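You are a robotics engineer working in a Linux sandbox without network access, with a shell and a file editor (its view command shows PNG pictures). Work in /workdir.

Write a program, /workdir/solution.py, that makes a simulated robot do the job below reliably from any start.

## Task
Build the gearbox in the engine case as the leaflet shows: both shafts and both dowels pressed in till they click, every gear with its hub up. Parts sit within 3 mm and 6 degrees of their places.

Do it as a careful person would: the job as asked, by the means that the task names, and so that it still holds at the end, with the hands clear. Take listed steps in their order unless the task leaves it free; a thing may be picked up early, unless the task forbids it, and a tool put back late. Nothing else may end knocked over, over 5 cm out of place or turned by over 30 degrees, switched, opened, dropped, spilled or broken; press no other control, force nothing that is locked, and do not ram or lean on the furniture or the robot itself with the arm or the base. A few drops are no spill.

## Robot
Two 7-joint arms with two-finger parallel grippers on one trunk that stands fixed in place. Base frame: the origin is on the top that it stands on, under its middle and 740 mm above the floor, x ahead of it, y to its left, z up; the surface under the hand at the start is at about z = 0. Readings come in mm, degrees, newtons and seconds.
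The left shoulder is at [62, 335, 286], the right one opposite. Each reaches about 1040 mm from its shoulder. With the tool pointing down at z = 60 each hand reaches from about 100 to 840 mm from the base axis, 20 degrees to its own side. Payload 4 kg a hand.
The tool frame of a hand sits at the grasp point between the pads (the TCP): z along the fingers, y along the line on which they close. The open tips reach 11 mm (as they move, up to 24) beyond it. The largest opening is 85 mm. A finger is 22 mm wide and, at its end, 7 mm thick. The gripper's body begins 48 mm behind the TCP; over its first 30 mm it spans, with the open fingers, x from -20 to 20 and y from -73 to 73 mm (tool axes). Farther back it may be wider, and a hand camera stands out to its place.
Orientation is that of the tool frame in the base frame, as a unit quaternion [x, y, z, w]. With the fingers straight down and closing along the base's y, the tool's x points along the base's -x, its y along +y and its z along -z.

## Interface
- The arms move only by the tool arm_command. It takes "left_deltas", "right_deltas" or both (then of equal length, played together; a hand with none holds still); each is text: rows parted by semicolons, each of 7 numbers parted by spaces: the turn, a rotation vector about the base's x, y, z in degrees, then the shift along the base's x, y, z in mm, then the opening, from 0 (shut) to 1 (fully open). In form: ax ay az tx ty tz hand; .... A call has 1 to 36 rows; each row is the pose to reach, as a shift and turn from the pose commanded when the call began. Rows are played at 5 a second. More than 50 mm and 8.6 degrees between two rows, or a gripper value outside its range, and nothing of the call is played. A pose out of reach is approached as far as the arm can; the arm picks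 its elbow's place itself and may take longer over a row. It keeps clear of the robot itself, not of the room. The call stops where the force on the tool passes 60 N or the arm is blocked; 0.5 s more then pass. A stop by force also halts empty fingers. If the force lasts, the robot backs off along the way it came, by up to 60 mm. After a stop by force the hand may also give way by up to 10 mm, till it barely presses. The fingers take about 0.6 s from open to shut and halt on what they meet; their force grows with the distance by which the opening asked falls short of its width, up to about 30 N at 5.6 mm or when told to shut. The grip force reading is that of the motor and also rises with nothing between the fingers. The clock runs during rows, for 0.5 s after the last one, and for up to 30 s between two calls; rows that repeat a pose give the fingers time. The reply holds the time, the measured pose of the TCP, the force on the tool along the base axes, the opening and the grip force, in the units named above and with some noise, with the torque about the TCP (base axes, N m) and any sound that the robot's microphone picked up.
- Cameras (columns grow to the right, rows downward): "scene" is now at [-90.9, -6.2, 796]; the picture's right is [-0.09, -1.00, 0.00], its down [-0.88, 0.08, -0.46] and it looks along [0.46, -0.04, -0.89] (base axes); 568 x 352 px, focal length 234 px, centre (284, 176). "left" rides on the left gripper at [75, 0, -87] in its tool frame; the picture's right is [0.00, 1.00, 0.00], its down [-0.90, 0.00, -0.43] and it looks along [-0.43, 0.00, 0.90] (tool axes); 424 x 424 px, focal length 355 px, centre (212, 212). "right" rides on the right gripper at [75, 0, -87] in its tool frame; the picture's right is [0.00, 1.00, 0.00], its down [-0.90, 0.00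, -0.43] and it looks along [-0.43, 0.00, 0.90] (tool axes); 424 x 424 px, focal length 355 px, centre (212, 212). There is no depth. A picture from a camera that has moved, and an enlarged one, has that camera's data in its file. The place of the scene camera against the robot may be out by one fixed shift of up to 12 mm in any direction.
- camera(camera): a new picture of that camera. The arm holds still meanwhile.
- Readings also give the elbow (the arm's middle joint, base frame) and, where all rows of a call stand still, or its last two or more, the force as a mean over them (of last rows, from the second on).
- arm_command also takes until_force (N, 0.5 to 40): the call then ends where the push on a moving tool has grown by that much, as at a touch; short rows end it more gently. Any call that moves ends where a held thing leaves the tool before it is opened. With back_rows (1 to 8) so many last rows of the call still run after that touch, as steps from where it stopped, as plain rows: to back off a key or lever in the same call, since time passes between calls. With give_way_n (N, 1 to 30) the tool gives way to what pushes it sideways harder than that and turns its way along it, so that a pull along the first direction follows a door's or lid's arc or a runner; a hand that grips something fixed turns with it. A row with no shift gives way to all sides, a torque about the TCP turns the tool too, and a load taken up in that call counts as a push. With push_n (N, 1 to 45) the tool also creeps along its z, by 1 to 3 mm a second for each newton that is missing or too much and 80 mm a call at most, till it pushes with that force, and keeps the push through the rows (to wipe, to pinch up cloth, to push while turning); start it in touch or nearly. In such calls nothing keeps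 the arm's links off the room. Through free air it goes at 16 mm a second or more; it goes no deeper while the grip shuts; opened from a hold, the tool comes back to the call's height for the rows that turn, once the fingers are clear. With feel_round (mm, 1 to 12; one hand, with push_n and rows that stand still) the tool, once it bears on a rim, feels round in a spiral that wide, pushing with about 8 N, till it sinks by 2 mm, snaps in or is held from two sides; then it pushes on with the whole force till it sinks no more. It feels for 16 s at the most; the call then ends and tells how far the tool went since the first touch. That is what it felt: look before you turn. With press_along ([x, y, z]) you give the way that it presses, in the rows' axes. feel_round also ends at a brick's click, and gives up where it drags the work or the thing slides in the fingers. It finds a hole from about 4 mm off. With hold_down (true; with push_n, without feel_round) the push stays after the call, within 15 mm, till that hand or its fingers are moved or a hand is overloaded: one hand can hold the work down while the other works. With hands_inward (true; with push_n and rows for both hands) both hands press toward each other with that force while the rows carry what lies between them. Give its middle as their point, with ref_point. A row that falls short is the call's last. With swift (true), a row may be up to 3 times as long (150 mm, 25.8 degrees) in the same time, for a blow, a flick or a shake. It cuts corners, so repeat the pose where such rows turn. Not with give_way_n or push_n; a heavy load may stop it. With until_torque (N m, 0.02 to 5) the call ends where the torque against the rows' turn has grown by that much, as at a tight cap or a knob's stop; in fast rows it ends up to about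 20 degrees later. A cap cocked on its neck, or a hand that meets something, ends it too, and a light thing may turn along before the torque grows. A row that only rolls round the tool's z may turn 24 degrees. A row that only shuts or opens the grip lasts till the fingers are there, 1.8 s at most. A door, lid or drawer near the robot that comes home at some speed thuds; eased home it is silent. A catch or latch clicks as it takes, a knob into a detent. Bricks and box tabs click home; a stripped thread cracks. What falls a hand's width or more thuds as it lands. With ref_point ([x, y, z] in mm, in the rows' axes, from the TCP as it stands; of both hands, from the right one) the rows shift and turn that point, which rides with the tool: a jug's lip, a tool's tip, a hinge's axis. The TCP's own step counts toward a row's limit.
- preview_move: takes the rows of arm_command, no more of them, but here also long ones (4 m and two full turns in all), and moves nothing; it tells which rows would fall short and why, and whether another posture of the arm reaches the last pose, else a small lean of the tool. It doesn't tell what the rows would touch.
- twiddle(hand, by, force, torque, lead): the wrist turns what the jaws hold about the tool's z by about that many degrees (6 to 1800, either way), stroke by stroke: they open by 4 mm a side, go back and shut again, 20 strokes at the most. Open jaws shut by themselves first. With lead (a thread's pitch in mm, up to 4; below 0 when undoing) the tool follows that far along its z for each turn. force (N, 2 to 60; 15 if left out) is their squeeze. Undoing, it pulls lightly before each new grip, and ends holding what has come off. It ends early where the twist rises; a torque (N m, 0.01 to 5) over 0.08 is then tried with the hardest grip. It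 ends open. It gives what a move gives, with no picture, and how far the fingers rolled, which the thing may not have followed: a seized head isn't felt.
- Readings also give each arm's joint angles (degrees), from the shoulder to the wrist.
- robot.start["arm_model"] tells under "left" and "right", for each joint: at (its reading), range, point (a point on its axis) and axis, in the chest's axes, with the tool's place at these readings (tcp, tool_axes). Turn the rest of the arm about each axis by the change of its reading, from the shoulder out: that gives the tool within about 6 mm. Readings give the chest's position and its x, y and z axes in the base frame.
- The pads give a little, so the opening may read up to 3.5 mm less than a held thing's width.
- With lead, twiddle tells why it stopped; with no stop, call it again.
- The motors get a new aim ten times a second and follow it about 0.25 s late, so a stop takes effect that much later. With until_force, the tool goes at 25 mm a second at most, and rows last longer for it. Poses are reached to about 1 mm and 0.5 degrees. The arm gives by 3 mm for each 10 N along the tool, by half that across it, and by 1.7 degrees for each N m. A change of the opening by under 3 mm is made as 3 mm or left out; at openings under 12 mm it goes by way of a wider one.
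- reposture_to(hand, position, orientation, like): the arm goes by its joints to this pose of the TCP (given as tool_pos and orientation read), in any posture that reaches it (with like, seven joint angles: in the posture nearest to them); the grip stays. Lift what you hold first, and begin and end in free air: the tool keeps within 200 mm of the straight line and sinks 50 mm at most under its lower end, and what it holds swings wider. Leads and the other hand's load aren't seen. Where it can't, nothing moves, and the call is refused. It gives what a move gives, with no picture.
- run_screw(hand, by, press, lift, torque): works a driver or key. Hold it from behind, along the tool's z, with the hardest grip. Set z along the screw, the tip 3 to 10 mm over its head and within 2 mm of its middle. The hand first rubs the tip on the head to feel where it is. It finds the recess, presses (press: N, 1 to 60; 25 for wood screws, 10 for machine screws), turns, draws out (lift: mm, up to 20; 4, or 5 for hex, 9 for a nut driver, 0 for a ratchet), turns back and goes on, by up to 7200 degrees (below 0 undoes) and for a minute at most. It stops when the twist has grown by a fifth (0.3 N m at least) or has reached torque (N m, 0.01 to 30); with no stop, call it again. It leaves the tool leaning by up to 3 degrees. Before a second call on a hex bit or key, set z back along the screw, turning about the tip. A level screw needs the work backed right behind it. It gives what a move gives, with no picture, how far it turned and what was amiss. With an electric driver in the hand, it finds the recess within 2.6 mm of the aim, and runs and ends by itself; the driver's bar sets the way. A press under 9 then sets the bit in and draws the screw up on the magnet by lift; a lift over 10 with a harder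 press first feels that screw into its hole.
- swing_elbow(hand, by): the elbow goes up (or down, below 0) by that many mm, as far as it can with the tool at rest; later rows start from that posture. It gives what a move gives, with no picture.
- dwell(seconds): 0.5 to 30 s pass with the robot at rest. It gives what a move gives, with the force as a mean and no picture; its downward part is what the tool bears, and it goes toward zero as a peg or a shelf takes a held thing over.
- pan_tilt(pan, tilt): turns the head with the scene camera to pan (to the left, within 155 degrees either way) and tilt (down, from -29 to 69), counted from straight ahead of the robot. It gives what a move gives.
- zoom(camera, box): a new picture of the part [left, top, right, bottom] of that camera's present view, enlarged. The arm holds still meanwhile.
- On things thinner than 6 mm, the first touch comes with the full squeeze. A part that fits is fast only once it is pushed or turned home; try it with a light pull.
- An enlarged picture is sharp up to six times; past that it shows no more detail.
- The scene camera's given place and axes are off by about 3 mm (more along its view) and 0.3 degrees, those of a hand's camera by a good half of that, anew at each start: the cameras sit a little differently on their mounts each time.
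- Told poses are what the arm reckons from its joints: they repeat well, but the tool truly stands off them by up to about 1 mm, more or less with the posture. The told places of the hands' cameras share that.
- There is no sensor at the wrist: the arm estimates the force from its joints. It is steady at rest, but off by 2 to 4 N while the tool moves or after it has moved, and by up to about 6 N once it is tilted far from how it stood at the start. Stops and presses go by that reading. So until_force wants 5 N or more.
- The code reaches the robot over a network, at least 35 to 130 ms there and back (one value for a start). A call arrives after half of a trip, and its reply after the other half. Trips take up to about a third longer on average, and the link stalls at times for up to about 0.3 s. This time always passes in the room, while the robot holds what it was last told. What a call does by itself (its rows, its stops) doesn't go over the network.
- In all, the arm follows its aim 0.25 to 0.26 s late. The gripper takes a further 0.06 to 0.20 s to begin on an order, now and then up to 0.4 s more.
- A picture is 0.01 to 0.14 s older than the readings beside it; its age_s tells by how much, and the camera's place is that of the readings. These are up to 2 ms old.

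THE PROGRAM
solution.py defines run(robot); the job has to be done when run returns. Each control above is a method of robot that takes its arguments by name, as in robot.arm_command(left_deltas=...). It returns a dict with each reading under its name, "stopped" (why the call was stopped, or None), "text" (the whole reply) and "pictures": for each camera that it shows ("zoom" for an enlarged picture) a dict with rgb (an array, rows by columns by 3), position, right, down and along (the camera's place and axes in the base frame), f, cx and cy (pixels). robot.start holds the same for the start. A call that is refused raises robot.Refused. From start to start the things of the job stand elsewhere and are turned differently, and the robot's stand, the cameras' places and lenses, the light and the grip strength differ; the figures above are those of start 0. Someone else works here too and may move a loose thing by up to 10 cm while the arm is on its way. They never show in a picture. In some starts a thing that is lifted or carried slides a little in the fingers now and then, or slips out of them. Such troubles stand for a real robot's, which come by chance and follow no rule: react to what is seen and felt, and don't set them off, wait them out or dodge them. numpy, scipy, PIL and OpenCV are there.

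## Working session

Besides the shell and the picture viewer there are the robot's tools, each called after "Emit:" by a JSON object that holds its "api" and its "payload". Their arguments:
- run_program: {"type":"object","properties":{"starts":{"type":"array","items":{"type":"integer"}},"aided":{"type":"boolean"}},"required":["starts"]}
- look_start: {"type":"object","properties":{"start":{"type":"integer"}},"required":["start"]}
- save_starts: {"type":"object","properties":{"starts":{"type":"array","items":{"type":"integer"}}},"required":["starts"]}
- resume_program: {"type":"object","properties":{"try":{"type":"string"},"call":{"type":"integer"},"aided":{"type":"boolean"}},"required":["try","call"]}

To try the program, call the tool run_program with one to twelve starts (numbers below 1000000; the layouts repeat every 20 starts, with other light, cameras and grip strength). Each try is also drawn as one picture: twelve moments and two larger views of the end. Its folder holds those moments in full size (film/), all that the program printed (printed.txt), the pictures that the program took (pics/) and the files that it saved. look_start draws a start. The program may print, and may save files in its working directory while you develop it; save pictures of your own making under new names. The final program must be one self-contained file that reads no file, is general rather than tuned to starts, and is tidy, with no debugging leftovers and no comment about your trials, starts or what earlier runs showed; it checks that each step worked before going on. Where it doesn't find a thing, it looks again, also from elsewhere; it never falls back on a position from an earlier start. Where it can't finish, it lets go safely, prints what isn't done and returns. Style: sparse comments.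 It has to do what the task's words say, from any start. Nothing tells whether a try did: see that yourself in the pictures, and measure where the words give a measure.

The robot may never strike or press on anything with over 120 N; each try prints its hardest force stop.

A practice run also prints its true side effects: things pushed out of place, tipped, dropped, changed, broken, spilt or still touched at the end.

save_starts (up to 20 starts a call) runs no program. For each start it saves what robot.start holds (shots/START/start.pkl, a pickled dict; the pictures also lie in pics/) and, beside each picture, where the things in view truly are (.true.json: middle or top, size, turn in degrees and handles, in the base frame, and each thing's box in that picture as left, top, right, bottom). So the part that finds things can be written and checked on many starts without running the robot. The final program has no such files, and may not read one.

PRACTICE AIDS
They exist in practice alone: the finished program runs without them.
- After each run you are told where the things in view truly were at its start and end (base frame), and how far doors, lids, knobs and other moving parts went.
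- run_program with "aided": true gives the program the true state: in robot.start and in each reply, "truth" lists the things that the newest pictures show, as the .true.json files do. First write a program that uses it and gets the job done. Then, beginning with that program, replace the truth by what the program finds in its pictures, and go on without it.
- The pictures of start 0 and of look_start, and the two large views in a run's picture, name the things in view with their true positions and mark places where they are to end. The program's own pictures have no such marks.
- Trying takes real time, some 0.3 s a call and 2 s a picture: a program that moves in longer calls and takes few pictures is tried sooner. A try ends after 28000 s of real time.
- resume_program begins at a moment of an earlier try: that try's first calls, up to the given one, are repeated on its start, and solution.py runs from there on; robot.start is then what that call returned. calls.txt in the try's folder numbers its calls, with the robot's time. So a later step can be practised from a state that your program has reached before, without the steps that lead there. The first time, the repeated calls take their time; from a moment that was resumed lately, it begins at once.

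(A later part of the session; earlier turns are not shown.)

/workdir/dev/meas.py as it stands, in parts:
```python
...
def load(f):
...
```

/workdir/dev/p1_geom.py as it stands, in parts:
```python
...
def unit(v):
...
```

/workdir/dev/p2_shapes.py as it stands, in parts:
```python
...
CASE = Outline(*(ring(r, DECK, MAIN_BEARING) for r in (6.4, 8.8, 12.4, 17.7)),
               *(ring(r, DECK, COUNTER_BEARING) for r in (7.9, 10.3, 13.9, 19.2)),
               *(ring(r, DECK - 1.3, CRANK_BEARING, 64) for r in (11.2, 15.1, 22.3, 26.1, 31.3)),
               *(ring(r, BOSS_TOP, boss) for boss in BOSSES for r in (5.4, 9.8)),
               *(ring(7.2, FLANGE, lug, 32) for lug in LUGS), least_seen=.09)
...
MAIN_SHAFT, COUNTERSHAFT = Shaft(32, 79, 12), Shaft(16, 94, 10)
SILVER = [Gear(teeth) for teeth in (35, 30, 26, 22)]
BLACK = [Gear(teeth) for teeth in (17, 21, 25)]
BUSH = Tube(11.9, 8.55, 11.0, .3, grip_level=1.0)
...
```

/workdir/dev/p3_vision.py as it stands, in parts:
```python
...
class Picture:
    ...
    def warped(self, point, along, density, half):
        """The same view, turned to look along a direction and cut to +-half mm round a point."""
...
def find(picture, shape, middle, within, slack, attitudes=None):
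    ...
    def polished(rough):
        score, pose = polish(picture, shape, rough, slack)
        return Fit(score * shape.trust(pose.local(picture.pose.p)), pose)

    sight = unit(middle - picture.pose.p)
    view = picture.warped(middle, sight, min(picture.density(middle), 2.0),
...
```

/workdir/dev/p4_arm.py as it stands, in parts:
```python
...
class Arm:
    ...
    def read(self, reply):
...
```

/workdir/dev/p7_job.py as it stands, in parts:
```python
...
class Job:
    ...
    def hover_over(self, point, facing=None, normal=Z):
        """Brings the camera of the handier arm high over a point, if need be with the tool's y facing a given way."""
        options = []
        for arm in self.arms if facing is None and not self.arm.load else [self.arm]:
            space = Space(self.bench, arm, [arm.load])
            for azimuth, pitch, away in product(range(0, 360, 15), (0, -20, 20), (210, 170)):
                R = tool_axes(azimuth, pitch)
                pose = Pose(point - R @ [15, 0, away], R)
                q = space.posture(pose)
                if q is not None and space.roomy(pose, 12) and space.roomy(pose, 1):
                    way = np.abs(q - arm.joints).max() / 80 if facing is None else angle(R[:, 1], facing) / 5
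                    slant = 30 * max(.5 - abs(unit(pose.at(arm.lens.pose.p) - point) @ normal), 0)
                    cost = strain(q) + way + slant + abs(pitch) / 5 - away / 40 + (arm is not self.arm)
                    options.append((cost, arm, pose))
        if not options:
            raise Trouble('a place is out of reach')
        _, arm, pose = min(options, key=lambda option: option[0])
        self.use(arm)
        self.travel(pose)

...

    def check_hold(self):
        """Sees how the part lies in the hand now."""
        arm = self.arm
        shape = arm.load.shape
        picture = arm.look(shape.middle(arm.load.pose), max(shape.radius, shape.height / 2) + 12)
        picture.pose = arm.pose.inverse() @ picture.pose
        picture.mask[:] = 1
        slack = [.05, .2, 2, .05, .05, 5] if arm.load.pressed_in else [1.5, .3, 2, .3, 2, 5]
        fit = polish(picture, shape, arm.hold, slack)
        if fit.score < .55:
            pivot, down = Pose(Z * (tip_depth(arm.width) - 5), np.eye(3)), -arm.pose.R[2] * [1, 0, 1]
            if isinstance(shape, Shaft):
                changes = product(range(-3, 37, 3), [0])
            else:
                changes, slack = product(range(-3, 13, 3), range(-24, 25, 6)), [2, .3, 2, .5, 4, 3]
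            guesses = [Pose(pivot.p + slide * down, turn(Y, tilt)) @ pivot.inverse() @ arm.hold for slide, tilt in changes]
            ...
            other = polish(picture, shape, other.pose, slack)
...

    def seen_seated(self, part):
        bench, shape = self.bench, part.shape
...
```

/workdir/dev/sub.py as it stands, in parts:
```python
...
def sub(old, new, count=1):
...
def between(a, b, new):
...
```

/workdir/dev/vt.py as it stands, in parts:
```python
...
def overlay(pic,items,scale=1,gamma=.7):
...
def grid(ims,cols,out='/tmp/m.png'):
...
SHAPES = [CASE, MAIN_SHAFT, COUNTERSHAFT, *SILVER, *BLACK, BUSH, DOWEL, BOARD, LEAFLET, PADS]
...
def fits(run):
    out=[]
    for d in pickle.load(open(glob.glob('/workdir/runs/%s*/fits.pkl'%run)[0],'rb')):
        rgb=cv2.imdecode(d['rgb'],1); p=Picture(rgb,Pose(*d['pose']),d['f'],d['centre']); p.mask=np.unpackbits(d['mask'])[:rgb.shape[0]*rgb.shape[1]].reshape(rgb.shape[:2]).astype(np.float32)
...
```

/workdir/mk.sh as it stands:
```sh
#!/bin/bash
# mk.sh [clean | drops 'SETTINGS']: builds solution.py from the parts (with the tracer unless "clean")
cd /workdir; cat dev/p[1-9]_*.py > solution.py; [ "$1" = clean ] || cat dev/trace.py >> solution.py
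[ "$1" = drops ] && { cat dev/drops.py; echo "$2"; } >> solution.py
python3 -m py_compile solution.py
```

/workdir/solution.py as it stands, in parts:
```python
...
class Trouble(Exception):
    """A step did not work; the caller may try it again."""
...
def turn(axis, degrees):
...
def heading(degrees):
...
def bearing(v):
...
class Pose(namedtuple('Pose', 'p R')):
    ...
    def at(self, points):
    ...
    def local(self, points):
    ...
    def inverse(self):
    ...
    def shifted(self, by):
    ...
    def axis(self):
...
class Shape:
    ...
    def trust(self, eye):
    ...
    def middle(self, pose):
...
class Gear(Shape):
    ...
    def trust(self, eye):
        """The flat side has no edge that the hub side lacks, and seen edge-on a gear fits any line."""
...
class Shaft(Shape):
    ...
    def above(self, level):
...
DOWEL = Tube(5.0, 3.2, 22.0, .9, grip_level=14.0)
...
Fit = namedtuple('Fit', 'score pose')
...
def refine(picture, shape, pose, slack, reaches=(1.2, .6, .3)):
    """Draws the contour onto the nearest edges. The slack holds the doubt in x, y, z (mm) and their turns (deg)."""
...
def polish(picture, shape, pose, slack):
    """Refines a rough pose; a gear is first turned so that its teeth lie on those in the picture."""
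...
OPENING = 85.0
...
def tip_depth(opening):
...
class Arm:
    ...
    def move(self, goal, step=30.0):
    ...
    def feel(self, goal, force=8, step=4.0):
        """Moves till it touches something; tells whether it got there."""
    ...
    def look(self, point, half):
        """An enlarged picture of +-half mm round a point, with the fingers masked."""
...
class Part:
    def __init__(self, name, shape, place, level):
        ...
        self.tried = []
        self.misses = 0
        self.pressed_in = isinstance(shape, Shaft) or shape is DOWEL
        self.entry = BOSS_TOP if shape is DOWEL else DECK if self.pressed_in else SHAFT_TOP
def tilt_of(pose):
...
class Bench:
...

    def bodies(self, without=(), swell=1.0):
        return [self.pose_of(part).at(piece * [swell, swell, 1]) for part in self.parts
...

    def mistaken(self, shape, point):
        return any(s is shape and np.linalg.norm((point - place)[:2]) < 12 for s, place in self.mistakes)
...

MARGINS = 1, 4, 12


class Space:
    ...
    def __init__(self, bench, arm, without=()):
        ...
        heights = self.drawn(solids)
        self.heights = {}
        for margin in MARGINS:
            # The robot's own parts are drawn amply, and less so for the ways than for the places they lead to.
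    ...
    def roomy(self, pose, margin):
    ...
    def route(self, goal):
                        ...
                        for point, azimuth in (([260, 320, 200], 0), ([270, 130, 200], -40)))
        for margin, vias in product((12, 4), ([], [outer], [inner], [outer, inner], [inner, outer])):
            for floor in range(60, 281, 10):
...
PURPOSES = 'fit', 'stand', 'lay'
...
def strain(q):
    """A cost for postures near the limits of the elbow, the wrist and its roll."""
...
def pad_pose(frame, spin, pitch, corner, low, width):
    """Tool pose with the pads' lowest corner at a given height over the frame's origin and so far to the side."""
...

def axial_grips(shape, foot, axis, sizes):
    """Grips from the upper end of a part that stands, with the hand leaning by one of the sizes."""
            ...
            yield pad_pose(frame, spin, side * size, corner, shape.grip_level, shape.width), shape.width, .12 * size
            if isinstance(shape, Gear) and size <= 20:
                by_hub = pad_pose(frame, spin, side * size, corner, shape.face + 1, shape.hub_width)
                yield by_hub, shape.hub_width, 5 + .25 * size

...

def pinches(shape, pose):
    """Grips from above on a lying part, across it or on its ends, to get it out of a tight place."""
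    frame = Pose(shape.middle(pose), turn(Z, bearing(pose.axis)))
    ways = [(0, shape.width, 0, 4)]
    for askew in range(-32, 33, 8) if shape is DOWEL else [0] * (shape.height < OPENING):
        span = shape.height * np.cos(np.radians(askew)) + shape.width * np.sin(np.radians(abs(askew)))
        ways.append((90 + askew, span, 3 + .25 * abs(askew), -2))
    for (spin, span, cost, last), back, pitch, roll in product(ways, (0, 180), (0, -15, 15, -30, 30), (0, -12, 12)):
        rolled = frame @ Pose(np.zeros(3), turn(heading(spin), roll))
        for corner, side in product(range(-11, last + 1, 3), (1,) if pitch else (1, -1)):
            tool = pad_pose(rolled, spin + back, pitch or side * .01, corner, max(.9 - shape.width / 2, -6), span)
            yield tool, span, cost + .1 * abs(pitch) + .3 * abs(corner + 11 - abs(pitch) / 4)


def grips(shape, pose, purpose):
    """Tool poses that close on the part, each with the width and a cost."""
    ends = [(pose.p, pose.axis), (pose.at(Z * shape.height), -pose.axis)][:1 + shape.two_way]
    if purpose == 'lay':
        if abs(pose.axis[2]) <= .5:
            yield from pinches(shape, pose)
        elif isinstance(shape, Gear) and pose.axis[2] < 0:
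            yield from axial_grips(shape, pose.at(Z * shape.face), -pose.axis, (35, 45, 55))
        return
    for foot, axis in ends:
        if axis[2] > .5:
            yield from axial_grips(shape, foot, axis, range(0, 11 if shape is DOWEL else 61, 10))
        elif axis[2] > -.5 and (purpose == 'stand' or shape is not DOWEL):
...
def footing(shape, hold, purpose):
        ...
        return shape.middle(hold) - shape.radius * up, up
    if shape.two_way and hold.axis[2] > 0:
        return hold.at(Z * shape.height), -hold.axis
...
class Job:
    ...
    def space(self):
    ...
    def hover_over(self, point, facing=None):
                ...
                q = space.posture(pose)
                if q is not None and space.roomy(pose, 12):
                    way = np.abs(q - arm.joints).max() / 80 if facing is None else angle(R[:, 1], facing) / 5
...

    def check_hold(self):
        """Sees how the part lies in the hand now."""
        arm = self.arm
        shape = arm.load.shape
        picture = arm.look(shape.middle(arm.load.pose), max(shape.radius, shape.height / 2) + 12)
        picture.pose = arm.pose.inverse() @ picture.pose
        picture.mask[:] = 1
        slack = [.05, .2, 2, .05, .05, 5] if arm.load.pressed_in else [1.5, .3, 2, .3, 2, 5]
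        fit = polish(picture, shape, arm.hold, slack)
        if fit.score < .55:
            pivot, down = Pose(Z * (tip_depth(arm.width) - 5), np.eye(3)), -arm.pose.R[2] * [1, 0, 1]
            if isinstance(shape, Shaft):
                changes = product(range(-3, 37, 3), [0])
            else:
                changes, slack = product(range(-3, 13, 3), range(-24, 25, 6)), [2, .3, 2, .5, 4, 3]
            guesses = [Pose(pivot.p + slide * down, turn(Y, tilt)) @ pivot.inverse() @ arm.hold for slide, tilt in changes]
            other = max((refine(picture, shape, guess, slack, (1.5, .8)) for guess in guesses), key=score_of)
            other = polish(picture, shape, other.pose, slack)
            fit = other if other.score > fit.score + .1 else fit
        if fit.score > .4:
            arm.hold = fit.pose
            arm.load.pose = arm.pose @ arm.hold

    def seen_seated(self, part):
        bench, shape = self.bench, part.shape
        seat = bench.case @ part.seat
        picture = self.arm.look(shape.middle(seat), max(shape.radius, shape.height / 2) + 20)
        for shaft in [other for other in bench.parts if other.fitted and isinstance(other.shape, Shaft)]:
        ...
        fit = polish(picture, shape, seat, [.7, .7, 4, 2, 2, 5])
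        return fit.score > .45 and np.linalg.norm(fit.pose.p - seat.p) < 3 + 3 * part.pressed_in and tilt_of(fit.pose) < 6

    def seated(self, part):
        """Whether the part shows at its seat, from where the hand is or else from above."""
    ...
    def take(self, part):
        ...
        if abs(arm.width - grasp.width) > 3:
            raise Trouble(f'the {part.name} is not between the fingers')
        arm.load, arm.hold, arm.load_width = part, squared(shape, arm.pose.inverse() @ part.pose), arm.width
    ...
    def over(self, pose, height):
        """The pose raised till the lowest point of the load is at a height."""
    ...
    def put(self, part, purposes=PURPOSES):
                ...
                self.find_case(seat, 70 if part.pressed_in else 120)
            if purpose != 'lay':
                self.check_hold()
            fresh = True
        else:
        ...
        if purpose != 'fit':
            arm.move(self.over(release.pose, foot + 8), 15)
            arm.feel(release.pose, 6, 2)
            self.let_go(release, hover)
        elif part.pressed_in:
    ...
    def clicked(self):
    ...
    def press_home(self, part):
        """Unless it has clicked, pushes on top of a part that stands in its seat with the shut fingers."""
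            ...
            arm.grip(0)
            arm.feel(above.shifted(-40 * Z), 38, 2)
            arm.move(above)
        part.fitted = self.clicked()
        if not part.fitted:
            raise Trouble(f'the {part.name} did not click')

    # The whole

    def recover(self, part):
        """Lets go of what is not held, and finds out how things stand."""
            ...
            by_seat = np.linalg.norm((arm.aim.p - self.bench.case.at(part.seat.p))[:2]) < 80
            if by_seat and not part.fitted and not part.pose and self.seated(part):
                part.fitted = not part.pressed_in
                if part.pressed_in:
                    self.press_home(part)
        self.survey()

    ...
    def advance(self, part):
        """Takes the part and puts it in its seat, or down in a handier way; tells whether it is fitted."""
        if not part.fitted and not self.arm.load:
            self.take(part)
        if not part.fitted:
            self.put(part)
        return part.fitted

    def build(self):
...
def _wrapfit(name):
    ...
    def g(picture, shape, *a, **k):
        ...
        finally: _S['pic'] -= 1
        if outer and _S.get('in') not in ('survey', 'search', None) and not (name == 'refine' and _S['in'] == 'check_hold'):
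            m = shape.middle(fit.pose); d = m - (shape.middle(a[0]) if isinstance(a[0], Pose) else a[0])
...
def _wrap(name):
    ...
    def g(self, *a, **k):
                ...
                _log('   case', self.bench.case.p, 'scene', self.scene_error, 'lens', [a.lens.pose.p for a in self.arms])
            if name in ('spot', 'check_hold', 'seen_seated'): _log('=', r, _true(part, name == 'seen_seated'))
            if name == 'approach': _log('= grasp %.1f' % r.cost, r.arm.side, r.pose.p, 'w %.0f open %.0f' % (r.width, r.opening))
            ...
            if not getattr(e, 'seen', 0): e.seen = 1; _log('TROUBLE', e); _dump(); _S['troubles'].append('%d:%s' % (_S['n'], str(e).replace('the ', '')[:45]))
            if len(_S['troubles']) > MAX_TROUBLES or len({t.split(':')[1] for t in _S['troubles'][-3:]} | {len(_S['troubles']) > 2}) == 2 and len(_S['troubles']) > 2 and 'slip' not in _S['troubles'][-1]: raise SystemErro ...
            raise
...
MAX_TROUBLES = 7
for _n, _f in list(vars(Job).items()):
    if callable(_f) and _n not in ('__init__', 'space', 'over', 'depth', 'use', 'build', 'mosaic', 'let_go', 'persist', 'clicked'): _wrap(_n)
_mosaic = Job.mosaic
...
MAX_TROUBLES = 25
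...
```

```bash
cd /workdir && cat > /tmp/d7.py <<'E'
exec(open('/workdir/dev/vt.py').read())
import collections
rows=collections.defaultdict(list)
for d in sorted(glob.glob('/workdir/runs/02[1-4]_start*')):
    try: raw=pickle.load(open(d+'/fits.pkl','rb'))
    except Exception as e: continue
    by=collections.defaultdict(list)
    for r in raw:
        if r['where'] in('check_hold','take','spot','seen_seated'): by[r['n'],r['where'],r['shape']].append(r['fit'][0])
    for (n,w,s),v in by.items():
        sh=SHAPES[s]; k='black' if sh in BLACK else 'silver' if sh in SILVER else 'main' if sh is MAIN_SHAFT else 'counter' if sh is COUNTERSHAFT else 'bush' if sh is BUSH else 'dowel'
        rows[w,k].append((round(max(v),2),d[-11:].replace('_start','/'),n))
for k in sorted(rows):
    a=sorted(rows[k]); print(k,len(a),'med',a[len(a)//2][0],' '.join('%.2f(%s:%d)'%x for x in a[:4]))
E
python3 /tmp/d7.py
```

```text
('check_hold', 'black') 74 med 0.67 0.50(021/12:127) 0.53(024/49:112) 0.55(022/11:160) 0.56(022/10:118)
('check_hold', 'bush') 47 med 0.91 0.81(022/14:246) 0.84(022/10:221) 0.84(023/44:227) 0.85(023/41:241)
('check_hold', 'counter') 31 med 0.67 0.52(023/13:54) 0.54(022/10:53) 0.57(/021/7:54) 0.58(024/46:57)
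('check_hold', 'dowel') 92 med 0.84 0.64(023/42:363) 0.65(023/40:405) 0.66(/021/9:260) 0.66(023/41:257)
('check_hold', 'main') 34 med 0.79 0.27(024/48:36) 0.29(024/48:53) 0.64(022/16:36) 0.66(022/10:36)
('check_hold', 'silver') 105 med 0.73 0.56(022/10:78) 0.57(024/50:88) 0.60(023/13:131) 0.61(023/13:74)
('seen_seated', 'black') 75 med 0.77 0.23(/021/6:133) 0.58(023/13:118) 0.58(024/50:237) 0.59(022/10:123)
('seen_seated', 'bush') 21 med 0.96 0.87(022/18:277) 0.88(023/41:246) 0.90(023/17:240) 0.92(021/12:238)
('seen_seated', 'dowel') 4 med 0.65 0.19(022/14:339) 0.35(022/14:346) 0.65(022/19:301) 0.67(022/19:295)
('seen_seated', 'main') 2 med 0.34 0.12(024/48:71) 0.34(024/48:65)
('seen_seated', 'silver') 109 med 0.84 -0.03(024/46:116) -0.02(024/46:110) -0.00(024/46:114) 0.01(024/46:119)
('spot', 'black') 79 med 0.87 0.10(023/13:193) 0.37(023/13:194) 0.66(021/12:111) 0.69(/021/6:204)
('spot', 'bush') 44 med 0.94 0.19(023/45:281) 0.35(021/11:263) 0.36(023/11:271) 0.84(024/49:256)
('spot', 'counter') 30 med 0.87 0.79(022/13:44) 0.80(022/14:44) 0.81(/021/6:48) 0.81(/021/9:43)
('spot', 'dowel') 106 med 0.85 0.63(022/18:332) 0.69(022/10:256) 0.71(023/15:289) 0.76(021/12:241)
('spot', 'main') 32 med 0.87 0.77(024/50:35) 0.80(022/10:27) 0.81(022/16:27) 0.82(/021/6:30)
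('spot', 'silver') 149 med 0.86 0.08(024/47:123) 0.22(024/55:171) 0.31(024/52:285) 0.33(024/52:119)
('take', 'black') 76 med 0.83 0.62(022/10:110) 0.62(023/45:171) 0.63(023/13:148) 0.65(/021/6:119)
('take', 'bush') 35 med 0.9 0.44(023/44:219) 0.85(022/13:250) 0.85(022/13:306) 0.85(022/13:334)
('take', 'counter') 30 med 0.84 0.79(023/44:47) 0.81(023/13:47) 0.81(023/45:47) 0.81(024/50:57)
('take', 'dowel') 99 med 0.89 0.25(022/16:243) 0.47(022/10:236) 0.54(/021/9:233) 0.57(022/18:335)
('take', 'main') 32 med 0.85 0.75(022/16:30) 0.77(024/50:38) 0.79(/021/6:33) 0.79(022/10:30)
('take', 'silver') 123 med 0.86 0.28(022/18:114) 0.58(024/55:97) 0.65(022/13:124) 0.66(022/16:68)
```

```bash
cd /workdir && cat > /tmp/e7.py <<'E'
exec(open('/workdir/dev/sub.py').read())
sub('''        return Fit(score * shape.trust(pose.local(picture.pose.p)), pose)

    sight''','''        return Fit(score * shape.trust(pose.local(picture.pose.p)) * (1.05 if pose.axis[2] > .997 else 1), pose)

    sight''')
sub('''space.roomy(pose, 12) and space.roomy(pose, 1):''','''space.roomy(pose, 12):''')
sub('''                    cost = strain(q) + way + slant + abs(pitch) / 5 - away / 40 + (arm is not self.arm)
                    options.append((cost, arm, pose))''','''                    cost = strain(q) + way + slant + abs(pitch) / 5 - away / 40 + (arm is not self.arm)
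                    options.append((cost + 10 * (not space.roomy(pose, 1)), arm, pose))''')
sub('''MARGINS = 1, 4, 12

''','''MARGINS, LAST_RESORT = (1, 4, 12), 3

''')
sub('''        self.heights = {}
''','''        self.heights = {LAST_RESORT: cv2.dilate(heights, np.ones((2 * LAST_RESORT + 1,) * 2))}
''')
sub('product((12, 4), ([], [outer]','product((12, 4, LAST_RESORT), ([], [outer]')
between('def pinches(shape, pose):','def grips(shape','''def pinches(shape, pose):
    """Grips from above on a lying part, across it or on its ends, to get it out of a tight place."""
    frame, deep = Pose(shape.middle(pose), turn(Z, bearing(pose.axis))), max(.9 - shape.width / 2, -6)
    ways = [(0, shape.width, deep, 0, 4)]
    for askew in range(-32, 33, 8) if shape is DOWEL else [0] * (shape.height < OPENING):
        span = shape.height * np.cos(np.radians(askew)) + shape.width * np.sin(np.radians(abs(askew)))
        ways += [(90 + askew, span, low, cost + .25 * abs(askew), -2)
                 for low, cost in ((deep, 3), (-1, 5), (min(shape.width / 4, 6), 9))]
    for (spin, span, low, cost, last), back, pitch, roll in product(ways, (0, 180), (0, -15, 15, -30, 30), (0, -12, 12)):
        rolled = frame @ Pose(np.zeros(3), turn(heading(spin), roll))
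        for corner, side in product(range(-11, last + 1, 3), (1,) if pitch else (1, -1)):
            tool = pad_pose(rolled, spin + back, pitch or side * .01, corner, low, span)
            yield tool, span, cost + .1 * abs(pitch) + .3 * abs(corner + 11 - abs(pitch) / 4)


''')
sub('''            yield from axial_grips(shape, pose.at(Z * shape.face), -pose.axis, (35, 45, 55))
''','''            for size, extra in ((45, 0), (35, 2), (55, 0), (0, 25), (15, 25)):
                yield from ((tool, width, cost + extra) for tool, width, cost
                            in axial_grips(shape, pose.at(Z * shape.face), -pose.axis, [size], by_hub=False))
''')
sub('def axial_grips(shape, foot, axis, sizes):','def axial_grips(shape, foot, axis, sizes, by_hub):')
sub('''            if isinstance(shape, Gear) and size <= 20:
                by_hub = pad_pose(frame, spin, side * size, corner, shape.face + 1, shape.hub_width)
                yield by_hub, shape.hub_width, 5 + .25 * size''','''            if by_hub and size <= 20:
                tool = pad_pose(frame, spin, side * size, corner, shape.face + 1, shape.hub_width)
                yield tool, shape.hub_width, 5 + .25 * size''')
sub('range(0, 11 if shape is DOWEL else 61, 10))','range(0, 11 if shape is DOWEL else 61, 10), isinstance(shape, Gear))')
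sub('''    if purpose == 'lay':
        up = unit''','''    if purpose == 'lay' and abs(hold.axis[2]) < .9:
        up = unit''')
sub('''    if shape.two_way and hold.axis[2] > 0:''','''    if hold.axis[2] > 0 and (shape.two_way or purpose == 'lay'):''')
between('    def check_hold(self):','    def seen_seated(self','''    def check_hold(self):
        """Sees how the part lies in the hand now; tells whether it could make that out."""
        arm = self.arm
        shape = arm.load.shape
        picture = arm.look(shape.middle(arm.load.pose), max(shape.radius, shape.height / 2) + 12)
        picture.pose = arm.pose.inverse() @ picture.pose
        picture.mask[:] = 1
        slack = [.05, .2, 2, .05, .05, 5] if arm.load.pressed_in else [1.5, .3, 2, .3, 2, 5]
        fit = polish(picture, shape, arm.hold, slack)
        if fit.score < .55:
            pivot, down = Pose(Z * (tip_depth(arm.width) - 5), np.eye(3)), -arm.pose.R[2] * [1, 0, 1]
            if isinstance(shape, Shaft):
                changes, down = product(range(-3, 37, 3), [0]), -arm.hold.axis
            else:
                changes, slack = product(range(-3, 13, 3), range(-24, 25, 6)), [2, .3, 2, .5, 4, 3]
            guesses = [Pose(pivot.p + slide * down, turn(Y, tilt)) @ pivot.inverse() @ arm.hold for slide, tilt in changes]
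            other = max((refine(picture, shape, guess, slack, (1.5, .8)) for guess in guesses), key=score_of)
            other = polish(picture, shape, other.pose, slack)
            fit = other if other.score > fit.score + .1 else fit
        if fit.score > .4:
            # A small change is as likely an error of sight as a slide.
            change = fit.pose.p - arm.hold.p
            arm.hold = fit.pose.shifted(-change / 2) if np.linalg.norm(change) < 1.5 else fit.pose
            arm.load.pose = arm.pose @ arm.hold
        return fit.score > .4

''')
sub('''            if purpose != 'lay':
                self.check_hold()
''','''            if purpose != 'lay' and not self.check_hold() and purpose == 'fit':
                purposes = PURPOSES[1:]
''')
sub('''            arm.move(self.over(release.pose, foot + 8), 15)
            arm.feel(release.pose, 6, 2)
''','''            if arm.feel(self.over(release.pose, foot + 8), 8, 5):
                arm.feel(release.pose, 6, 2)
''')
sub('''            arm.feel(above.shifted(-40 * Z), 38, 2)
            arm.move(above)
        part.fitted = self.clicked()
        if not part.fitted:
''','''            arm.feel(above.shifted(-40 * Z), 38, 2)
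            part.fitted = part.misses > 1 and abs(above.p[2] - 25 - arm.pose.p[2]) < 1.5
            arm.move(above)
        part.fitted |= self.clicked()
        if not part.fitted:
            part.misses += 1
''')
sub('''            if by_seat and not part.fitted and not part.pose and self.seated(part):
                part.fitted = not part.pressed_in
                if part.pressed_in:
                    self.press_home(part)
''','''            if by_seat and not part.fitted and not part.pose and self.seated(part):
                self.finish(part)
''')
sub('''    # The whole

''','''    def finish(self, part):
        """Completes a part that is found standing at its seat."""
        part.pose = None
        if part.pressed_in:
            self.press_home(part)
        part.fitted = True

    # The whole

''')
sub('''        if not part.fitted and not self.arm.load:
            self.take(part)
''','''        if not part.fitted and not self.arm.load:
            if part.pose and self.bench.at_seat(part, part.pose):
                self.finish(part)
            else:
                self.take(part)
''')
sub('''        return fit.score > .45 and np.linalg.norm(fit.pose.p - seat.p) < 3 + 3 * part.pressed_in and tilt_of(fit.pose) < 6
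''','''        return fit.score > .45 and bench.at_seat(part, fit.pose)
''')
sub('''    def bodies(self, without''','''    def at_seat(self, part, pose):
        """Whether a part stands at its seat, or at least in it if it is one to be pressed home."""
        off = part.shape.middle(pose) - part.shape.middle(self.case @ part.seat)
        upright = tilt_of(pose) < 6 or part.shape.two_way and tilt_of(pose) > 174
        return upright and np.hypot(*off[:2]) < 3 and abs(off[2]) < (8 if part.pressed_in else 3)

    def bodies(self, without''')
# a grip that keeps closing on nothing was aimed at something else
sub('''            raise Trouble(f'the {part.name} is not between the fingers')''','''            part.fumbles += 1
            if part.fumbles % 3 == 0:
                self.bench.rule_out(part)
            raise Trouble(f'the {part.name} is not between the fingers')''')
sub('''        self.misses = 0
''','''        self.misses = self.fumbles = 0
''')
sub('''    def mistaken(self, shape, point):''','''    def rule_out(self, part):
        part.pose, part.lost_at = None, part.shape.middle(part.pose)
        self.mistakes.append((part.shape, part.lost_at))

    def mistaken(self, shape, point):''')
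sub("if _S.get('in') not in","if _S.get('in') not in",0)
sub("not in ('survey', 'search', None)","not in ('survey', 'search', 'clues', None)")
sub("'let_go', 'persist', 'clicked')","'let_go', 'persist', 'clicked', 'clues')")
sub("if name in ('spot', 'check_hold', 'seen_seated')","if name in ('examine', 'check_hold', 'seen_seated')")
sub("            if len(_S['troubles']) > MAX_TROUBLES or","            if 'cannot be found' in str(e) or len(_S['troubles']) > MAX_TROUBLES or")
E
python3 /tmp/e7.py; ./mk.sh drops 'SEED=0; IN_CASE=.85; FLIP=0; DROP_CHANCE=dict(Gear=.35, Tube=.4, Dowel=.9, Shaft=0)'; python3 /tmp/a8.py 27 24; python3 -m pyflakes solution.py 2>/dev/null | head; python3 /tmp/b4.py 3 2>&1 | tail -15
```

```text
24 6s  2 3 3 3 1 2 3 2 1 3 1 3
27 10s  1 1 1 1 1 1 1 1 1 1 1 1
3  r7 l10/p10 l6 l6 l9/p20 r11/p20 l8/p10 l9/p20
```

Emit:
{"api": "run_program", "payload": {"starts": [46,47,48,49,50,52,54,55], "aided": true}}

```text
start 46: the program ran to its end; ended at 498 s after 294 calls; force stops 0; side effects: none; picture: runs/025_start46/film.png
truly, at the start (base frame, mm): largest silver gear middle [175.0, 319.0, 20.0], turned 154.0 degrees; small black gear middle [440.0, 88.0, 15.0], turned 49.0 degrees; large silver gear middle [200.0, 437.0, 8.0], turned -54.0 degrees; middle black gear middle [194.0, -245.0, 20.0], turned 138.0 degrees; small silver gear middle [423.0, 176.0, 20.0], turned 103.0 degrees; large black gear middle [121.0, -70.0, 8.0], turned 12.0 degrees; smallest silver gear middle [134.0, 196.0, 8.0], turned 145.0 degrees; bronze bush middle [351.0, -172.0, 18.0], turned 95.0 degrees; black main shaft middle [390.0, -130.0, 71.0], turned -90.0 degrees; silver countershaft middle [390.0, -190.0, 71.0], turned -90.0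 degrees; hollow dowel middle [392.0, 229.0, 17.0], turned -38.0 degrees; hollow dowel middle [422.0, -162.0, 17.0], turned 177.0 degrees; gearbox leaflet middle [575.0, 47.0, 133.0], turned -88.0 degrees; left engine case middle [271.0, 60.0, 27.0], turned -90.0 degrees; gearbox parts board middle [300.0, 60.0, 15.0], turned -90.0 degrees; orange shop t-shirt middle [358.0, 633.0, 44.0], its own corners (two of the hem, then the upper outer ends) [[350.0, 727.0, 3.0], [376.0, 623.0, 2.0], [229.0, 714.0, 12.0], [417.0, 702.0, 1.0]], the middle of its top edge [326.0, 523.0, 5.0], 12% lying open
truly, at the end (base frame, mm): largest silver gear middle [275.0, -3.0, 44.0], turned 135.0 degrees; small black gear middle [275.0, 38.0, 60.0], turned 80.0 degrees; large silver gear middle [275.0, -3.0, 60.0], turned 136.0 degrees; middle black gear middle [234.0, 31.0, 27.0], turned -5.0 degrees; small silver gear middle [275.0, -3.0, 76.0], turned 96.0 degrees; large black gear middle [121.0, -70.0, 8.0], turned 12.0 degrees; smallest silver gear middle [134.0, 196.0, 8.0], turned 145.0 degrees; black main shaft middle [275.0, 38.0, 75.0], turned -75.0 degrees; silver countershaft middle [275.0, -3.0, 75.0], turned -59.0 degrees; hollow dowel middle [392.0, 229.0, 17.0], turned -38.0 degrees; left engine case middle [271.0, 60.0, 27.0], turned -90.0 degrees; gearbox parts board middle [300.0, 60.0, 15.0], turned -90.0 degrees; gearbox leaflet middle [575.0, 47.0, 133.0], turned -88.0 degrees
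SystemError: too many troubles
fitted 6, 294 calls, sim 498 s, real 342 s ['142:drop small black ge', '142:dropped', '187:drop small silver g', '187:dropped', '241:drop middle black g', '241:dropped', '264:no way to take middle black gear', '279:no way to take middle black gear', '294:no way to take middle black gear']

start 47: the program ran to its end; ended at 522 s after 280 calls; force stops 0; side effects: none; picture: runs/025_start47/film.png
truly, at the start (base frame, mm): largest silver gear middle [133.0, 68.0, 8.0], turned 101.0 degrees; small black gear middle [414.0, -190.0, 20.0], turned -126.0 degrees; large silver gear middle [341.0, 222.0, 20.0], turned 113.0 degrees; middle black gear middle [175.0, -357.0, 20.0], turned 16.0 degrees; small silver gear middle [378.0, 114.0, 20.0], turned -121.0 degrees; large black gear middle [153.0, -131.0, 15.0], turned 56.0 degrees; smallest silver gear middle [202.0, 193.0, 20.0], turned 81.0 degrees; bronze bush middle [378.0, -438.0, 18.0], turned 7.0 degrees; black main shaft middle [390.0, -280.0, 71.0], turned -90.0 degrees; silver countershaft middle [390.0, -340.0, 71.0], turned -90.0 degrees; hollow dowel middle [427.0, -55.0, 17.0], turned 134.0 degrees; gearbox leaflet middle [561.0, -59.0, 133.0], turned -88.0 degrees; left engine case middle [271.0, -90.0, 27.0], turned -90.0 degrees; gearbox parts board middle [300.0, -90.0, 15.0], turned -90.0 degrees
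truly, at the end (base frame, mm): largest silver gear middle [275.0, -153.0, 44.0], turned 40.0 degrees; small black gear middle [275.0, -112.0, 60.0], turned -83.0 degrees; large silver gear middle [275.0, -153.0, 60.0], turned 144.0 degrees; middle black gear middle [336.0, 129.0, 30.0], turned -130.0 degrees; small silver gear middle [275.0, -153.0, 76.0], turned -94.0 degrees; large black gear middle [153.0, -131.0, 15.0], turned 56.0 degrees; smallest silver gear middle [202.0, 193.0, 20.0], turned 81.0 degrees; bronze bush middle [378.0, -438.0, 18.0], turned 7.0 degrees; black main shaft middle [275.0, -112.0, 75.0], turned -62.0 degrees; silver countershaft middle [275.0, -153.0, 75.0], turned -14.0 degrees; hollow dowel middle [427.0, -55.0, 17.0], turned 134.0 degrees; orange shop t-shirt middle [358.0, 483.0, 44.0], its own corners (two of the hem, then the upper outer ends) [[350.0, 577.0, 3.0], [376.0, 473.0, 2.0], [229.0, 564.0, 12.0], [417.0, 552.0, 1.0]], the middle of its top edge [326.0, 373.0, 5.0], 12% lying open; gearbox leaflet middle [561.0, -59.0, 133.0], turned -88.0 degrees
SystemError: too many troubles
fitted 6, 280 calls, sim 522 s, real 405 s ['155:drop middle black g', '155:dropped', '195:middle black gear is not where it was', '280:middle black gear cannot be found']

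start 48: the program ran to its end; ended at 632 s after 400 calls; force stops 0; side effects: none; picture: runs/025_start48/film.png
truly, at the start (base frame, mm): largest silver gear middle [126.0, 190.0, 8.0], turned 3.0 degrees; small black gear middle [418.0, 128.0, 20.0], turned 112.0 degrees; large silver gear middle [422.0, 381.0, 20.0], turned 166.0 degrees; middle black gear middle [207.0, -198.0, 20.0], turned 61.0 degrees; small silver gear middle [356.0, 265.0, 20.0], turned -143.0 degrees; large black gear middle [310.0, -174.0, 20.0], turned -51.0 degrees; smallest silver gear middle [219.0, 396.0, 20.0], turned 159.0 degrees; bronze bush middle [272.0, -248.0, 18.0], turned -113.0 degrees; black main shaft middle [390.0, -130.0, 71.0], turned -90.0 degrees; silver countershaft middle [390.0, -190.0, 71.0], turned -90.0 degrees; gearbox leaflet middle [566.0, 108.0, 133.0], turned -93.0 degrees; gearbox parts board middle [300.0, 60.0, 15.0], turned -90.0 degrees; left engine case middle [271.0, 60.0, 27.0], turned -90.0 degrees
truly, at the end (base frame, mm): largest silver gear middle [275.0, -3.0, 44.0], turned -25.0 degrees; small black gear middle [275.0, 38.0, 60.0], turned 94.0 degrees; large silver gear middle [275.0, -3.0, 60.0], turned -168.0 degrees; small silver gear middle [275.0, -3.0, 76.0], turned -144.0 degrees; large black gear middle [275.0, 38.0, 92.0], turned -36.0 degrees; smallest silver gear middle [275.0, -3.0, 92.0], turned 99.0 degrees; bronze bush middle [275.0, -3.0, 105.0], turned -145.0 degrees; black main shaft middle [275.0, 38.0, 75.0], turned -44.0 degrees; silver countershaft middle [275.0, -3.0, 75.0], turned -90.0 degrees; hollow dowel middle [273.0, -121.0, 17.0], turned -105.0 degrees; hollow dowel middle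 [313.0, -14.0, 24.0], turned 170.0 degrees; left engine case middle [271.0, 60.0, 27.0], turned -90.0 degrees; gearbox parts board middle [300.0, 60.0, 15.0], turned -90.0 degrees; gearbox leaflet middle [566.0, 108.0, 133.0], turned -93.0 degrees; orange shop t-shirt middle [358.0, 633.0, 44.0], its own corners (two of the hem, then the upper outer ends) [[350.0, 727.0, 3.0], [376.0, 623.0, 2.0], [229.0, 714.0, 12.0], [417.0, 702.0, 1.0]], the middle of its top edge [326.0, 523.0, 5.0], 12% lying open
SystemError: too many troubles
fitted 10, 400 calls, sim 632 s, real 432 s ['100:drop large silver g', '100:dropped', '264:drop first dowel', '264:dropped', '287:first dowel is not where it was', '319:first dowel is not where it was', '368:no way to take first dowel', '384:no way to take first dowel', '400:no way to take first dowel']

start 49: the program ran to its end; ended at 430 s after 261 calls; force stops 0; side effects: none; picture: runs/025_start49/film.png
truly, at the start (base frame, mm): largest silver gear middle [199.0, 174.0, 15.0], turned -164.0 degrees; small black gear middle [328.0, -264.0, 20.0], turned 144.0 degrees; large silver gear middle [369.0, 290.0, 20.0], turned 35.0 degrees; middle black gear middle [199.0, -371.0, 8.0], turned -20.0 degrees; small silver gear middle [449.0, 67.0, 20.0], turned 7.0 degrees; large black gear middle [184.0, -36.0, 8.0], turned 155.0 degrees; smallest silver gear middle [209.0, 294.0, 15.0], turned 32.0 degrees; bronze bush middle [452.0, -379.0, 18.0], turned 115.0 degrees; black main shaft middle [440.0, -230.0, 71.0], turned -90.0 degrees; silver countershaft middle [440.0, -290.0, 71.0], turned -90.0 degrees; hollow dowel middle [410.0, 125.0, 17.0], turned -168.0 degrees; hollow dowel middle [479.0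, -125.0, 17.0], turned -140.0 degrees; left engine case middle [321.0, -40.0, 27.0], turned -90.0 degrees; gearbox parts board middle [350.0, -40.0, 15.0], turned -90.0 degrees; gearbox leaflet middle [613.0, -43.0, 133.0], turned -89.0 degrees
truly, at the end (base frame, mm): largest silver gear middle [325.0, -103.0, 44.0], turned 149.0 degrees; small black gear middle [325.0, -62.0, 60.0], turned 142.0 degrees; large silver gear middle [325.0, -103.0, 60.0], turned -8.0 degrees; middle black gear middle [325.0, -62.0, 76.0], turned 69.0 degrees; small silver gear middle [325.0, -103.0, 76.0], turned -39.0 degrees; large black gear middle [325.0, -62.0, 92.0], turned 80.0 degrees; smallest silver gear middle [325.0, -103.0, 92.0], turned -30.0 degrees; bronze bush middle [279.0, 11.0, 31.0], turned -109.0 degrees; black main shaft middle [325.0, -62.0, 75.0], turned -60.0 degrees; silver countershaft middle [325.0, -103.0, 75.0], turned -45.0 degrees; hollow dowel middle [410.0, 125.0, 17.0], turned -168.0 degrees; hollow dowel middle [479.0, -125.0, 17.0], turned -140.0 degrees; left engine case middle [321.0, -40.0, 27.0], turned -90.0 degrees; gearbox parts board middle [350.0, -40.0, 15.0], turned -90.0 degrees; gearbox leaflet middle [613.0, -43.0, 133.0], turned -89.0 degrees; orange shop t-shirt middle [407.0, 533.0, 44.0], its own corners (two of the hem, then the upper outer ends) [[399.0, 627.0, 3.0], [426.0, 523.0, 2.0], [279.0, 614.0, 12.0], [467.0, 602.0, 1.0]], the middle of its top edge [376.0, 423.0, 5.0], 12% lying open
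SystemError: too many troubles
fitted 9, 261 calls, sim 430 s, real 299 s ['214:drop bronze bush', '214:dropped', '231:no way to take bronze bush', '246:no way to take bronze bush', '261:no way to take bronze bush']

start 50: the program ran to its end; ended at 491 s after 272 calls; force stops 0; side effects: none; picture: runs/025_start50/film.png
truly, at the start (base frame, mm): largest silver gear middle [194.0, 416.0, 14.0], turned -166.0 degrees; small black gear middle [366.0, -44.0, 20.0], turned 77.0 degrees; large silver gear middle [367.0, 342.0, 20.0], turned 32.0 degrees; middle black gear middle [177.0, -195.0, 8.0], turned -22.0 degrees; small silver gear middle [467.0, 8.0, 20.0], turned 98.0 degrees; large black gear middle [197.0, 84.0, 8.0], turned 83.0 degrees; smallest silver gear middle [183.0, 323.0, 8.0], turned -14.0 degrees; bronze bush middle [298.0, -233.0, 18.0], turned 85.0 degrees; black main shaft middle [440.0, -80.0, 71.0], turned -90.0 degrees; silver countershaft middle [440.0, -140.0, 71.0], turned -90.0 degrees; hollow dowel middle [416.0, 24.0, 19.0], turned -85.0 degrees; hollow dowel middle [507.0, 175.0, 5.0], turned -47.0 degrees; left engine case middle [321.0, 110.0, 27.0], turned -90.0 degrees; gearbox parts board middle [350.0, 110.0, 15.0], turned -90.0 degrees; gearbox leaflet middle [625.0, 110.0, 133.0], turned -90.0 degrees; orange shop t-shirt middle [407.0, 683.0, 44.0], its own corners (two of the hem, then the upper outer ends) [[399.0, 777.0, 3.0], [426.0, 673.0, 2.0], [278.0, 764.0, 12.0], [467.0, 752.0, 1.0]], the middle of its top edge [375.0, 573.0, 5.0], 12% lying open
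truly, at the end (base frame, mm): largest silver gear middle [325.0, 47.0, 44.0], turned -139.0 degrees; small black gear middle [388.0, 331.0, 27.0], turned -16.0 degrees; large silver gear middle [325.0, 47.0, 60.0], turned 119.0 degrees; middle black gear middle [177.0, -195.0, 8.0], turned -22.0 degrees; small silver gear middle [467.0, 8.0, 20.0], turned 98.0 degrees; large black gear middle [197.0, 84.0, 8.0], turned 83.0 degrees; smallest silver gear middle [183.0, 323.0, 8.0], turned -14.0 degrees; bronze bush middle [298.0, -233.0, 18.0], turned 85.0 degrees; black main shaft middle [325.0, 88.0, 75.0], turned -45.0 degrees; silver countershaft middle [325.0, 47.0, 75.0], turned -90.0 degrees; hollow dowel middle [507.0, 175.0, 5.0], turned -47.0 degrees; gearbox parts board middle [350.0, 110.0, 15.0], turned -90.0 degrees; left engine case middle [321.0, 110.0, 27.0], turned -90.0 degrees; gearbox leaflet middle [625.0, 110.0, 133.0], turned -90.0 degrees; orange shop t-shirt middle [407.0, 683.0, 44.0], its own corners (two of the hem, then the upper outer ends) [[399.0, 777.0, 3.0], [426.0, 673.0, 2.0], [278.0, 764.0, 12.0], [467.0, 752.0, 1.0]], the middle of its top edge [375.0, 573.0, 5.0], 12% lying open
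SystemError: too many troubles
fitted 4, 272 calls, sim 491 s, real 318 s ['90:drop largest silver', '90:dropped', '139:drop large silver g', '139:dropped', '181:drop small black ge', '181:dropped', '228:small black gear has been moved', '251:small black gear has been moved', '272:small black gear has been moved']

start 52: the program ran to its end; ended at 1232 s after 717 calls; force stops 0; side effects: none; picture: runs/025_start52/film.png
truly, at the start (base frame, mm): largest silver gear middle [170.0, 128.0, 8.0], turned -23.0 degrees; small black gear middle [490.0, -194.0, 15.0], turned -40.0 degrees; large silver gear middle [346.0, 331.0, 15.0], turned 118.0 degrees; middle black gear middle [268.0, -300.0, 20.0], turned -122.0 degrees; small silver gear middle [486.0, 175.0, 18.0], turned 176.0 degrees; large black gear middle [177.0, -78.0, 8.0], turned 119.0 degrees; smallest silver gear middle [207.0, 262.0, 15.0], turned -177.0 degrees; bronze bush middle [416.0, -370.0, 18.0], turned 85.0 degrees; black main shaft middle [440.0, -230.0, 71.0], turned -90.0 degrees; silver countershaft middle [440.0, -290.0, 71.0], turned -90.0 degrees; hollow dowel middle [503.0, 22.0, 5.0], turned -165.0 degrees; hollow dowel middle [293.0, -187.0, 17.0], turned -135.0 degrees; left engine case middle [321.0, -40.0, 27.0], turned -90.0 degrees; gearbox parts board middle [350.0, -40.0, 15.0], turned -90.0 degrees; gearbox leaflet middle [628.0, -20.0, 133.0], turned -90.0 degrees
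truly, at the end (base frame, mm): largest silver gear middle [325.0, -103.0, 44.0], turned -161.0 degrees; small black gear middle [325.0, -62.0, 60.0], turned 14.0 degrees; large silver gear middle [325.0, -103.0, 60.0], turned 96.0 degrees; middle black gear middle [325.0, -62.0, 76.0], turned -91.0 degrees; small silver gear middle [325.0, -103.0, 76.0], turned -78.0 degrees; large black gear middle [325.0, -62.0, 92.0], turned -19.0 degrees; smallest silver gear middle [325.0, -103.0, 92.0], turned 123.0 degrees; bronze bush middle [325.0, -103.0, 105.0], turned 149.0 degrees; black main shaft middle [325.0, -62.0, 75.0], turned -76.0 degrees; silver countershaft middle [325.0, -103.0, 75.0], turned -58.0 degrees; hollow dowel middle [290.0, 46.0, 41.0], turned 18.0 degrees; hollow dowel middle [361.0, 9.0, 24.0], turned -2.0 degrees; left engine case middle [321.0, -40.0, 27.0], turned -90.0 degrees; gearbox parts board middle [350.0, -40.0, 15.0], turned -90.0 degrees; gearbox leaflet middle [628.0, -20.0, 133.0], turned -90.0 degrees; orange shop t-shirt middle [408.0, 533.0, 44.0], its own corners (two of the hem, then the upper outer ends) [[400.0, 627.0, 3.0], [426.0, 523.0, 2.0], [279.0, 614.0, 12.0], [467.0, 602.0, 1.0]], the middle of its top edge [376.0, 423.0, 5.0], 12% lying open
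SystemError: too many troubles
fitted 11, 717 calls, sim 1231 s, real 662 s ['81:drop largest silver', '81:dropped', '141:drop large silver g', '141:dropped', '178:small black gear has been moved', '295:large black gear slipped out', '323:drop large black ge', '323:dropped', '379:bronze bush slipped out', '400:bronze bush slipped out', '447:drop first dowel', '447:dropped', '529:drop second dowel', '529:dropped', '553:second dowel is not between fingers', '574:second dowel is not between fingers', '590:no way to take second dowel', '610:second dowel has been moved', '631:second dowel is not between fingers', '649:no way to take second dowel', '669:second dowel has been moved', '686:no way to take second dowel', '702:no way to take second dowel', '717:no way to take second dowel']

start 54: the program ran to its end; ended at 965 s after 560 calls; force stops 0; side effects: none; picture: runs/025_start54/film.png
truly, at the start (base frame, mm): largest silver gear middle [198.0, 143.0, 15.0], turned -63.0 degrees; small black gear middle [479.0, -144.0, 20.0], turned -23.0 degrees; large silver gear middle [308.0, 282.0, 20.0], turned 83.0 degrees; middle black gear middle [176.0, -304.0, 8.0], turned -49.0 degrees; small silver gear middle [456.0, 118.0, 20.0], turned 33.0 degrees; large black gear middle [238.0, -202.0, 20.0], turned -124.0 degrees; smallest silver gear middle [203.0, 254.0, 14.0], turned 128.0 degrees; bronze bush middle [301.0, -431.0, 6.0], turned 45.0 degrees; black main shaft middle [440.0, -230.0, 71.0], turned -90.0 degrees; silver countershaft middle [440.0, -290.0, 71.0], turned -90.0 degrees; hollow dowel middle [498.0, -191.0, 5.0], turned 151.0 degrees; hollow dowel middle [439.0, 49.0, 17.0], turned 139.0 degrees; gearbox leaflet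 middle [630.0, -18.0, 133.0], turned -91.0 degrees; left engine case middle [321.0, -40.0, 27.0], turned -90.0 degrees; gearbox parts board middle [350.0, -40.0, 15.0], turned -90.0 degrees
truly, at the end (base frame, mm): largest silver gear middle [325.0, -103.0, 44.0], turned -108.0 degrees; small black gear middle [325.0, -62.0, 60.0], turned 4.0 degrees; large silver gear middle [325.0, -103.0, 60.0], turned 57.0 degrees; small silver gear middle [326.0, -103.0, 76.0], turned 63.0 degrees; large black gear middle [326.0, -62.0, 92.0], turned -103.0 degrees; smallest silver gear middle [325.0, -103.0, 92.0], turned -88.0 degrees; bronze bush middle [326.0, -103.0, 105.0], turned 29.0 degrees; black main shaft middle [325.0, -62.0, 75.0], turned -45.0 degrees; silver countershaft middle [325.0, -103.0, 75.0], turned -60.0 degrees; hollow dowel middle [312.0, 58.0, 24.0], turned 107.0 degrees; hollow dowel middle [439.0, 49.0, 17.0], turned 139.0 degrees; orange shop t-shirt middle [407.0, 533.0, 44.0], its own corners (two of the hem, then the upper outer ends) [[399.0, 627.0, 3.0], [426.0, 523.0, 2.0], [279.0, 614.0, 12.0], [467.0, 602.0, 1.0]], the middle of its top edge [376.0, 423.0, 5.0], 12% lying open
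Stopped: the first dowel has been moved.
Not fitted: first dowel, second dowel
fitted 10, 560 calls, sim 965 s, real 544 s ['93:large silver gear slipped out', '208:drop smallest silve', '208:dropped', '263:drop large black ge', '263:dropped', '335:drop first dowel', '335:dropped', '366:first dowel has been moved', '384:first dowel is not where it was', '420:first dowel has been moved', '440:first dowel has been moved', '462:first dowel is not between fingers', '482:first dowel has been moved', '498:no way to take first dowel', '519:first dowel is not between fingers', '535:no way to take first dowel', '555:first dowel has been moved']

start 55: the program ran to its end; ended at 536 s after 289 calls; force stops 0; side effects: none; picture: runs/025_start55/film.png
truly, at the start (base frame, mm): largest silver gear middle [246.0, 279.0, 20.0], turned -178.0 degrees; small black gear middle [472.0, -74.0, 20.0], turned -35.0 degrees; large silver gear middle [371.0, 417.0, 18.0], turned 98.0 degrees; middle black gear middle [256.0, -263.0, 20.0], turned -176.0 degrees; small silver gear middle [487.0, 148.0, 17.0], turned 16.0 degrees; large black gear middle [205.0, -13.0, 15.0], turned 164.0 degrees; smallest silver gear middle [204.0, 186.0, 14.0], turned 57.0 degrees; bronze bush middle [394.0, -201.0, 18.0], turned -164.0 degrees; black main shaft middle [440.0, -130.0, 71.0], turned -90.0 degrees; silver countershaft middle [440.0, -190.0, 71.0], turned -90.0 degrees; hollow dowel middle [489.0, 16.0, 5.0], turned -162.0 degrees; hollow dowel middle [341.0, 201.0, 18.0], turned -1.0 degrees; left engine case middle [321.0, 60.0, 27.0], turned -90.0 degrees; gearbox parts board middle [350.0, 60.0, 15.0], turned -90.0 degrees; gearbox leaflet middle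 [625.0, 60.0, 133.0], turned -90.0 degrees
truly, at the end (base frame, mm): largest silver gear middle [325.0, -3.0, 44.0], turned -150.0 degrees; small black gear middle [397.0, 316.0, 27.0], turned -134.0 degrees; large silver gear middle [325.0, -3.0, 60.0], turned 64.0 degrees; middle black gear middle [256.0, -263.0, 20.0], turned -176.0 degrees; small silver gear middle [487.0, 148.0, 17.0], turned 16.0 degrees; large black gear middle [205.0, -13.0, 15.0], turned 164.0 degrees; smallest silver gear middle [204.0, 186.0, 14.0], turned 57.0 degrees; bronze bush middle [394.0, -201.0, 18.0], turned -164.0 degrees; black main shaft middle [325.0, 38.0, 75.0], turned -75.0 degrees; silver countershaft middle [325.0, -3.0, 75.0], turned -60.0 degrees; hollow dowel middle [489.0, 16.0, 5.0], turned -162.0 degrees; hollow dowel middle [341.0, 201.0, 18.0], turned -1.0 degrees; orange shop t-shirt middle [407.0, 633.0, 44.0], its own corners (two of the hem, then the upper outer ends) [[399.0, 727.0, 3.0], [426.0, 623.0, 2.0], [279.0, 714.0, 12.0], [467.0, 702.0, 1.0]], the middle of its top edge [375.0, 523.0, 5.0], 12% lying open; gearbox leaflet middle [625.0, 60.0, 133.0], turned -90.0 degrees
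SystemError: too many troubles
fitted 4, 289 calls, sim 536 s, real 433 s ['74:drop largest silver', '74:dropped', '143:small black gear slipped out', '160:small black gear is not where it was', '196:small black gear is not where it was', '289:small black gear cannot be found']
```

```bash
cd /workdir && cat > /tmp/d8.py <<'E'
exec(open('/workdir/dev/vt.py').read())
ims=[]
for a in sys.argv[1:]:
    run,lo,hi=a.split(':'); by={}
    for d in fits(run):
        if int(lo)<=d['n']<=int(hi) and d['shape'] is not CASE:
            by.setdefault(d['n'],[]).append(d)
    for n,ds in by.items():
        d=ds[-1] if ds[-1]['fn']=='refine' else max(ds,key=lambda d:d['fit'].score)
        sh=d['shape']; c=sh.middle(d['fit'].pose); p=d['pic']; h=max(sh.radius,sh.height/2)+14
        v=p.warped(c,unit(c-p.pose.p),140/h,h); im=overlay(v,[]); o=overlay(v,[(sh,d['fit'].pose)]); im=(im*.45+o*.55).astype(np.uint8)[:281,:281]; im[v.mask[:281,:281]<.5,2]=160
        cv2.putText(im,'%s:%d %s %.2f t%.0f'%(run[-2:],n,d['where'][:5],d['fit'].score,tilt_of(d['fit'].pose)),(3,14),0,.5,(255,255,0),1); cv2.putText(im,str(c.round()),(3,275),0,.5,(255,255,0),1); ims.append(im)
grid(ims,min(6,len(ims)))
E
python3 /tmp/d8.py 025_start47:156:200 025_start50:182:232 025_start55:144:200
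```

```text
(no output)
```

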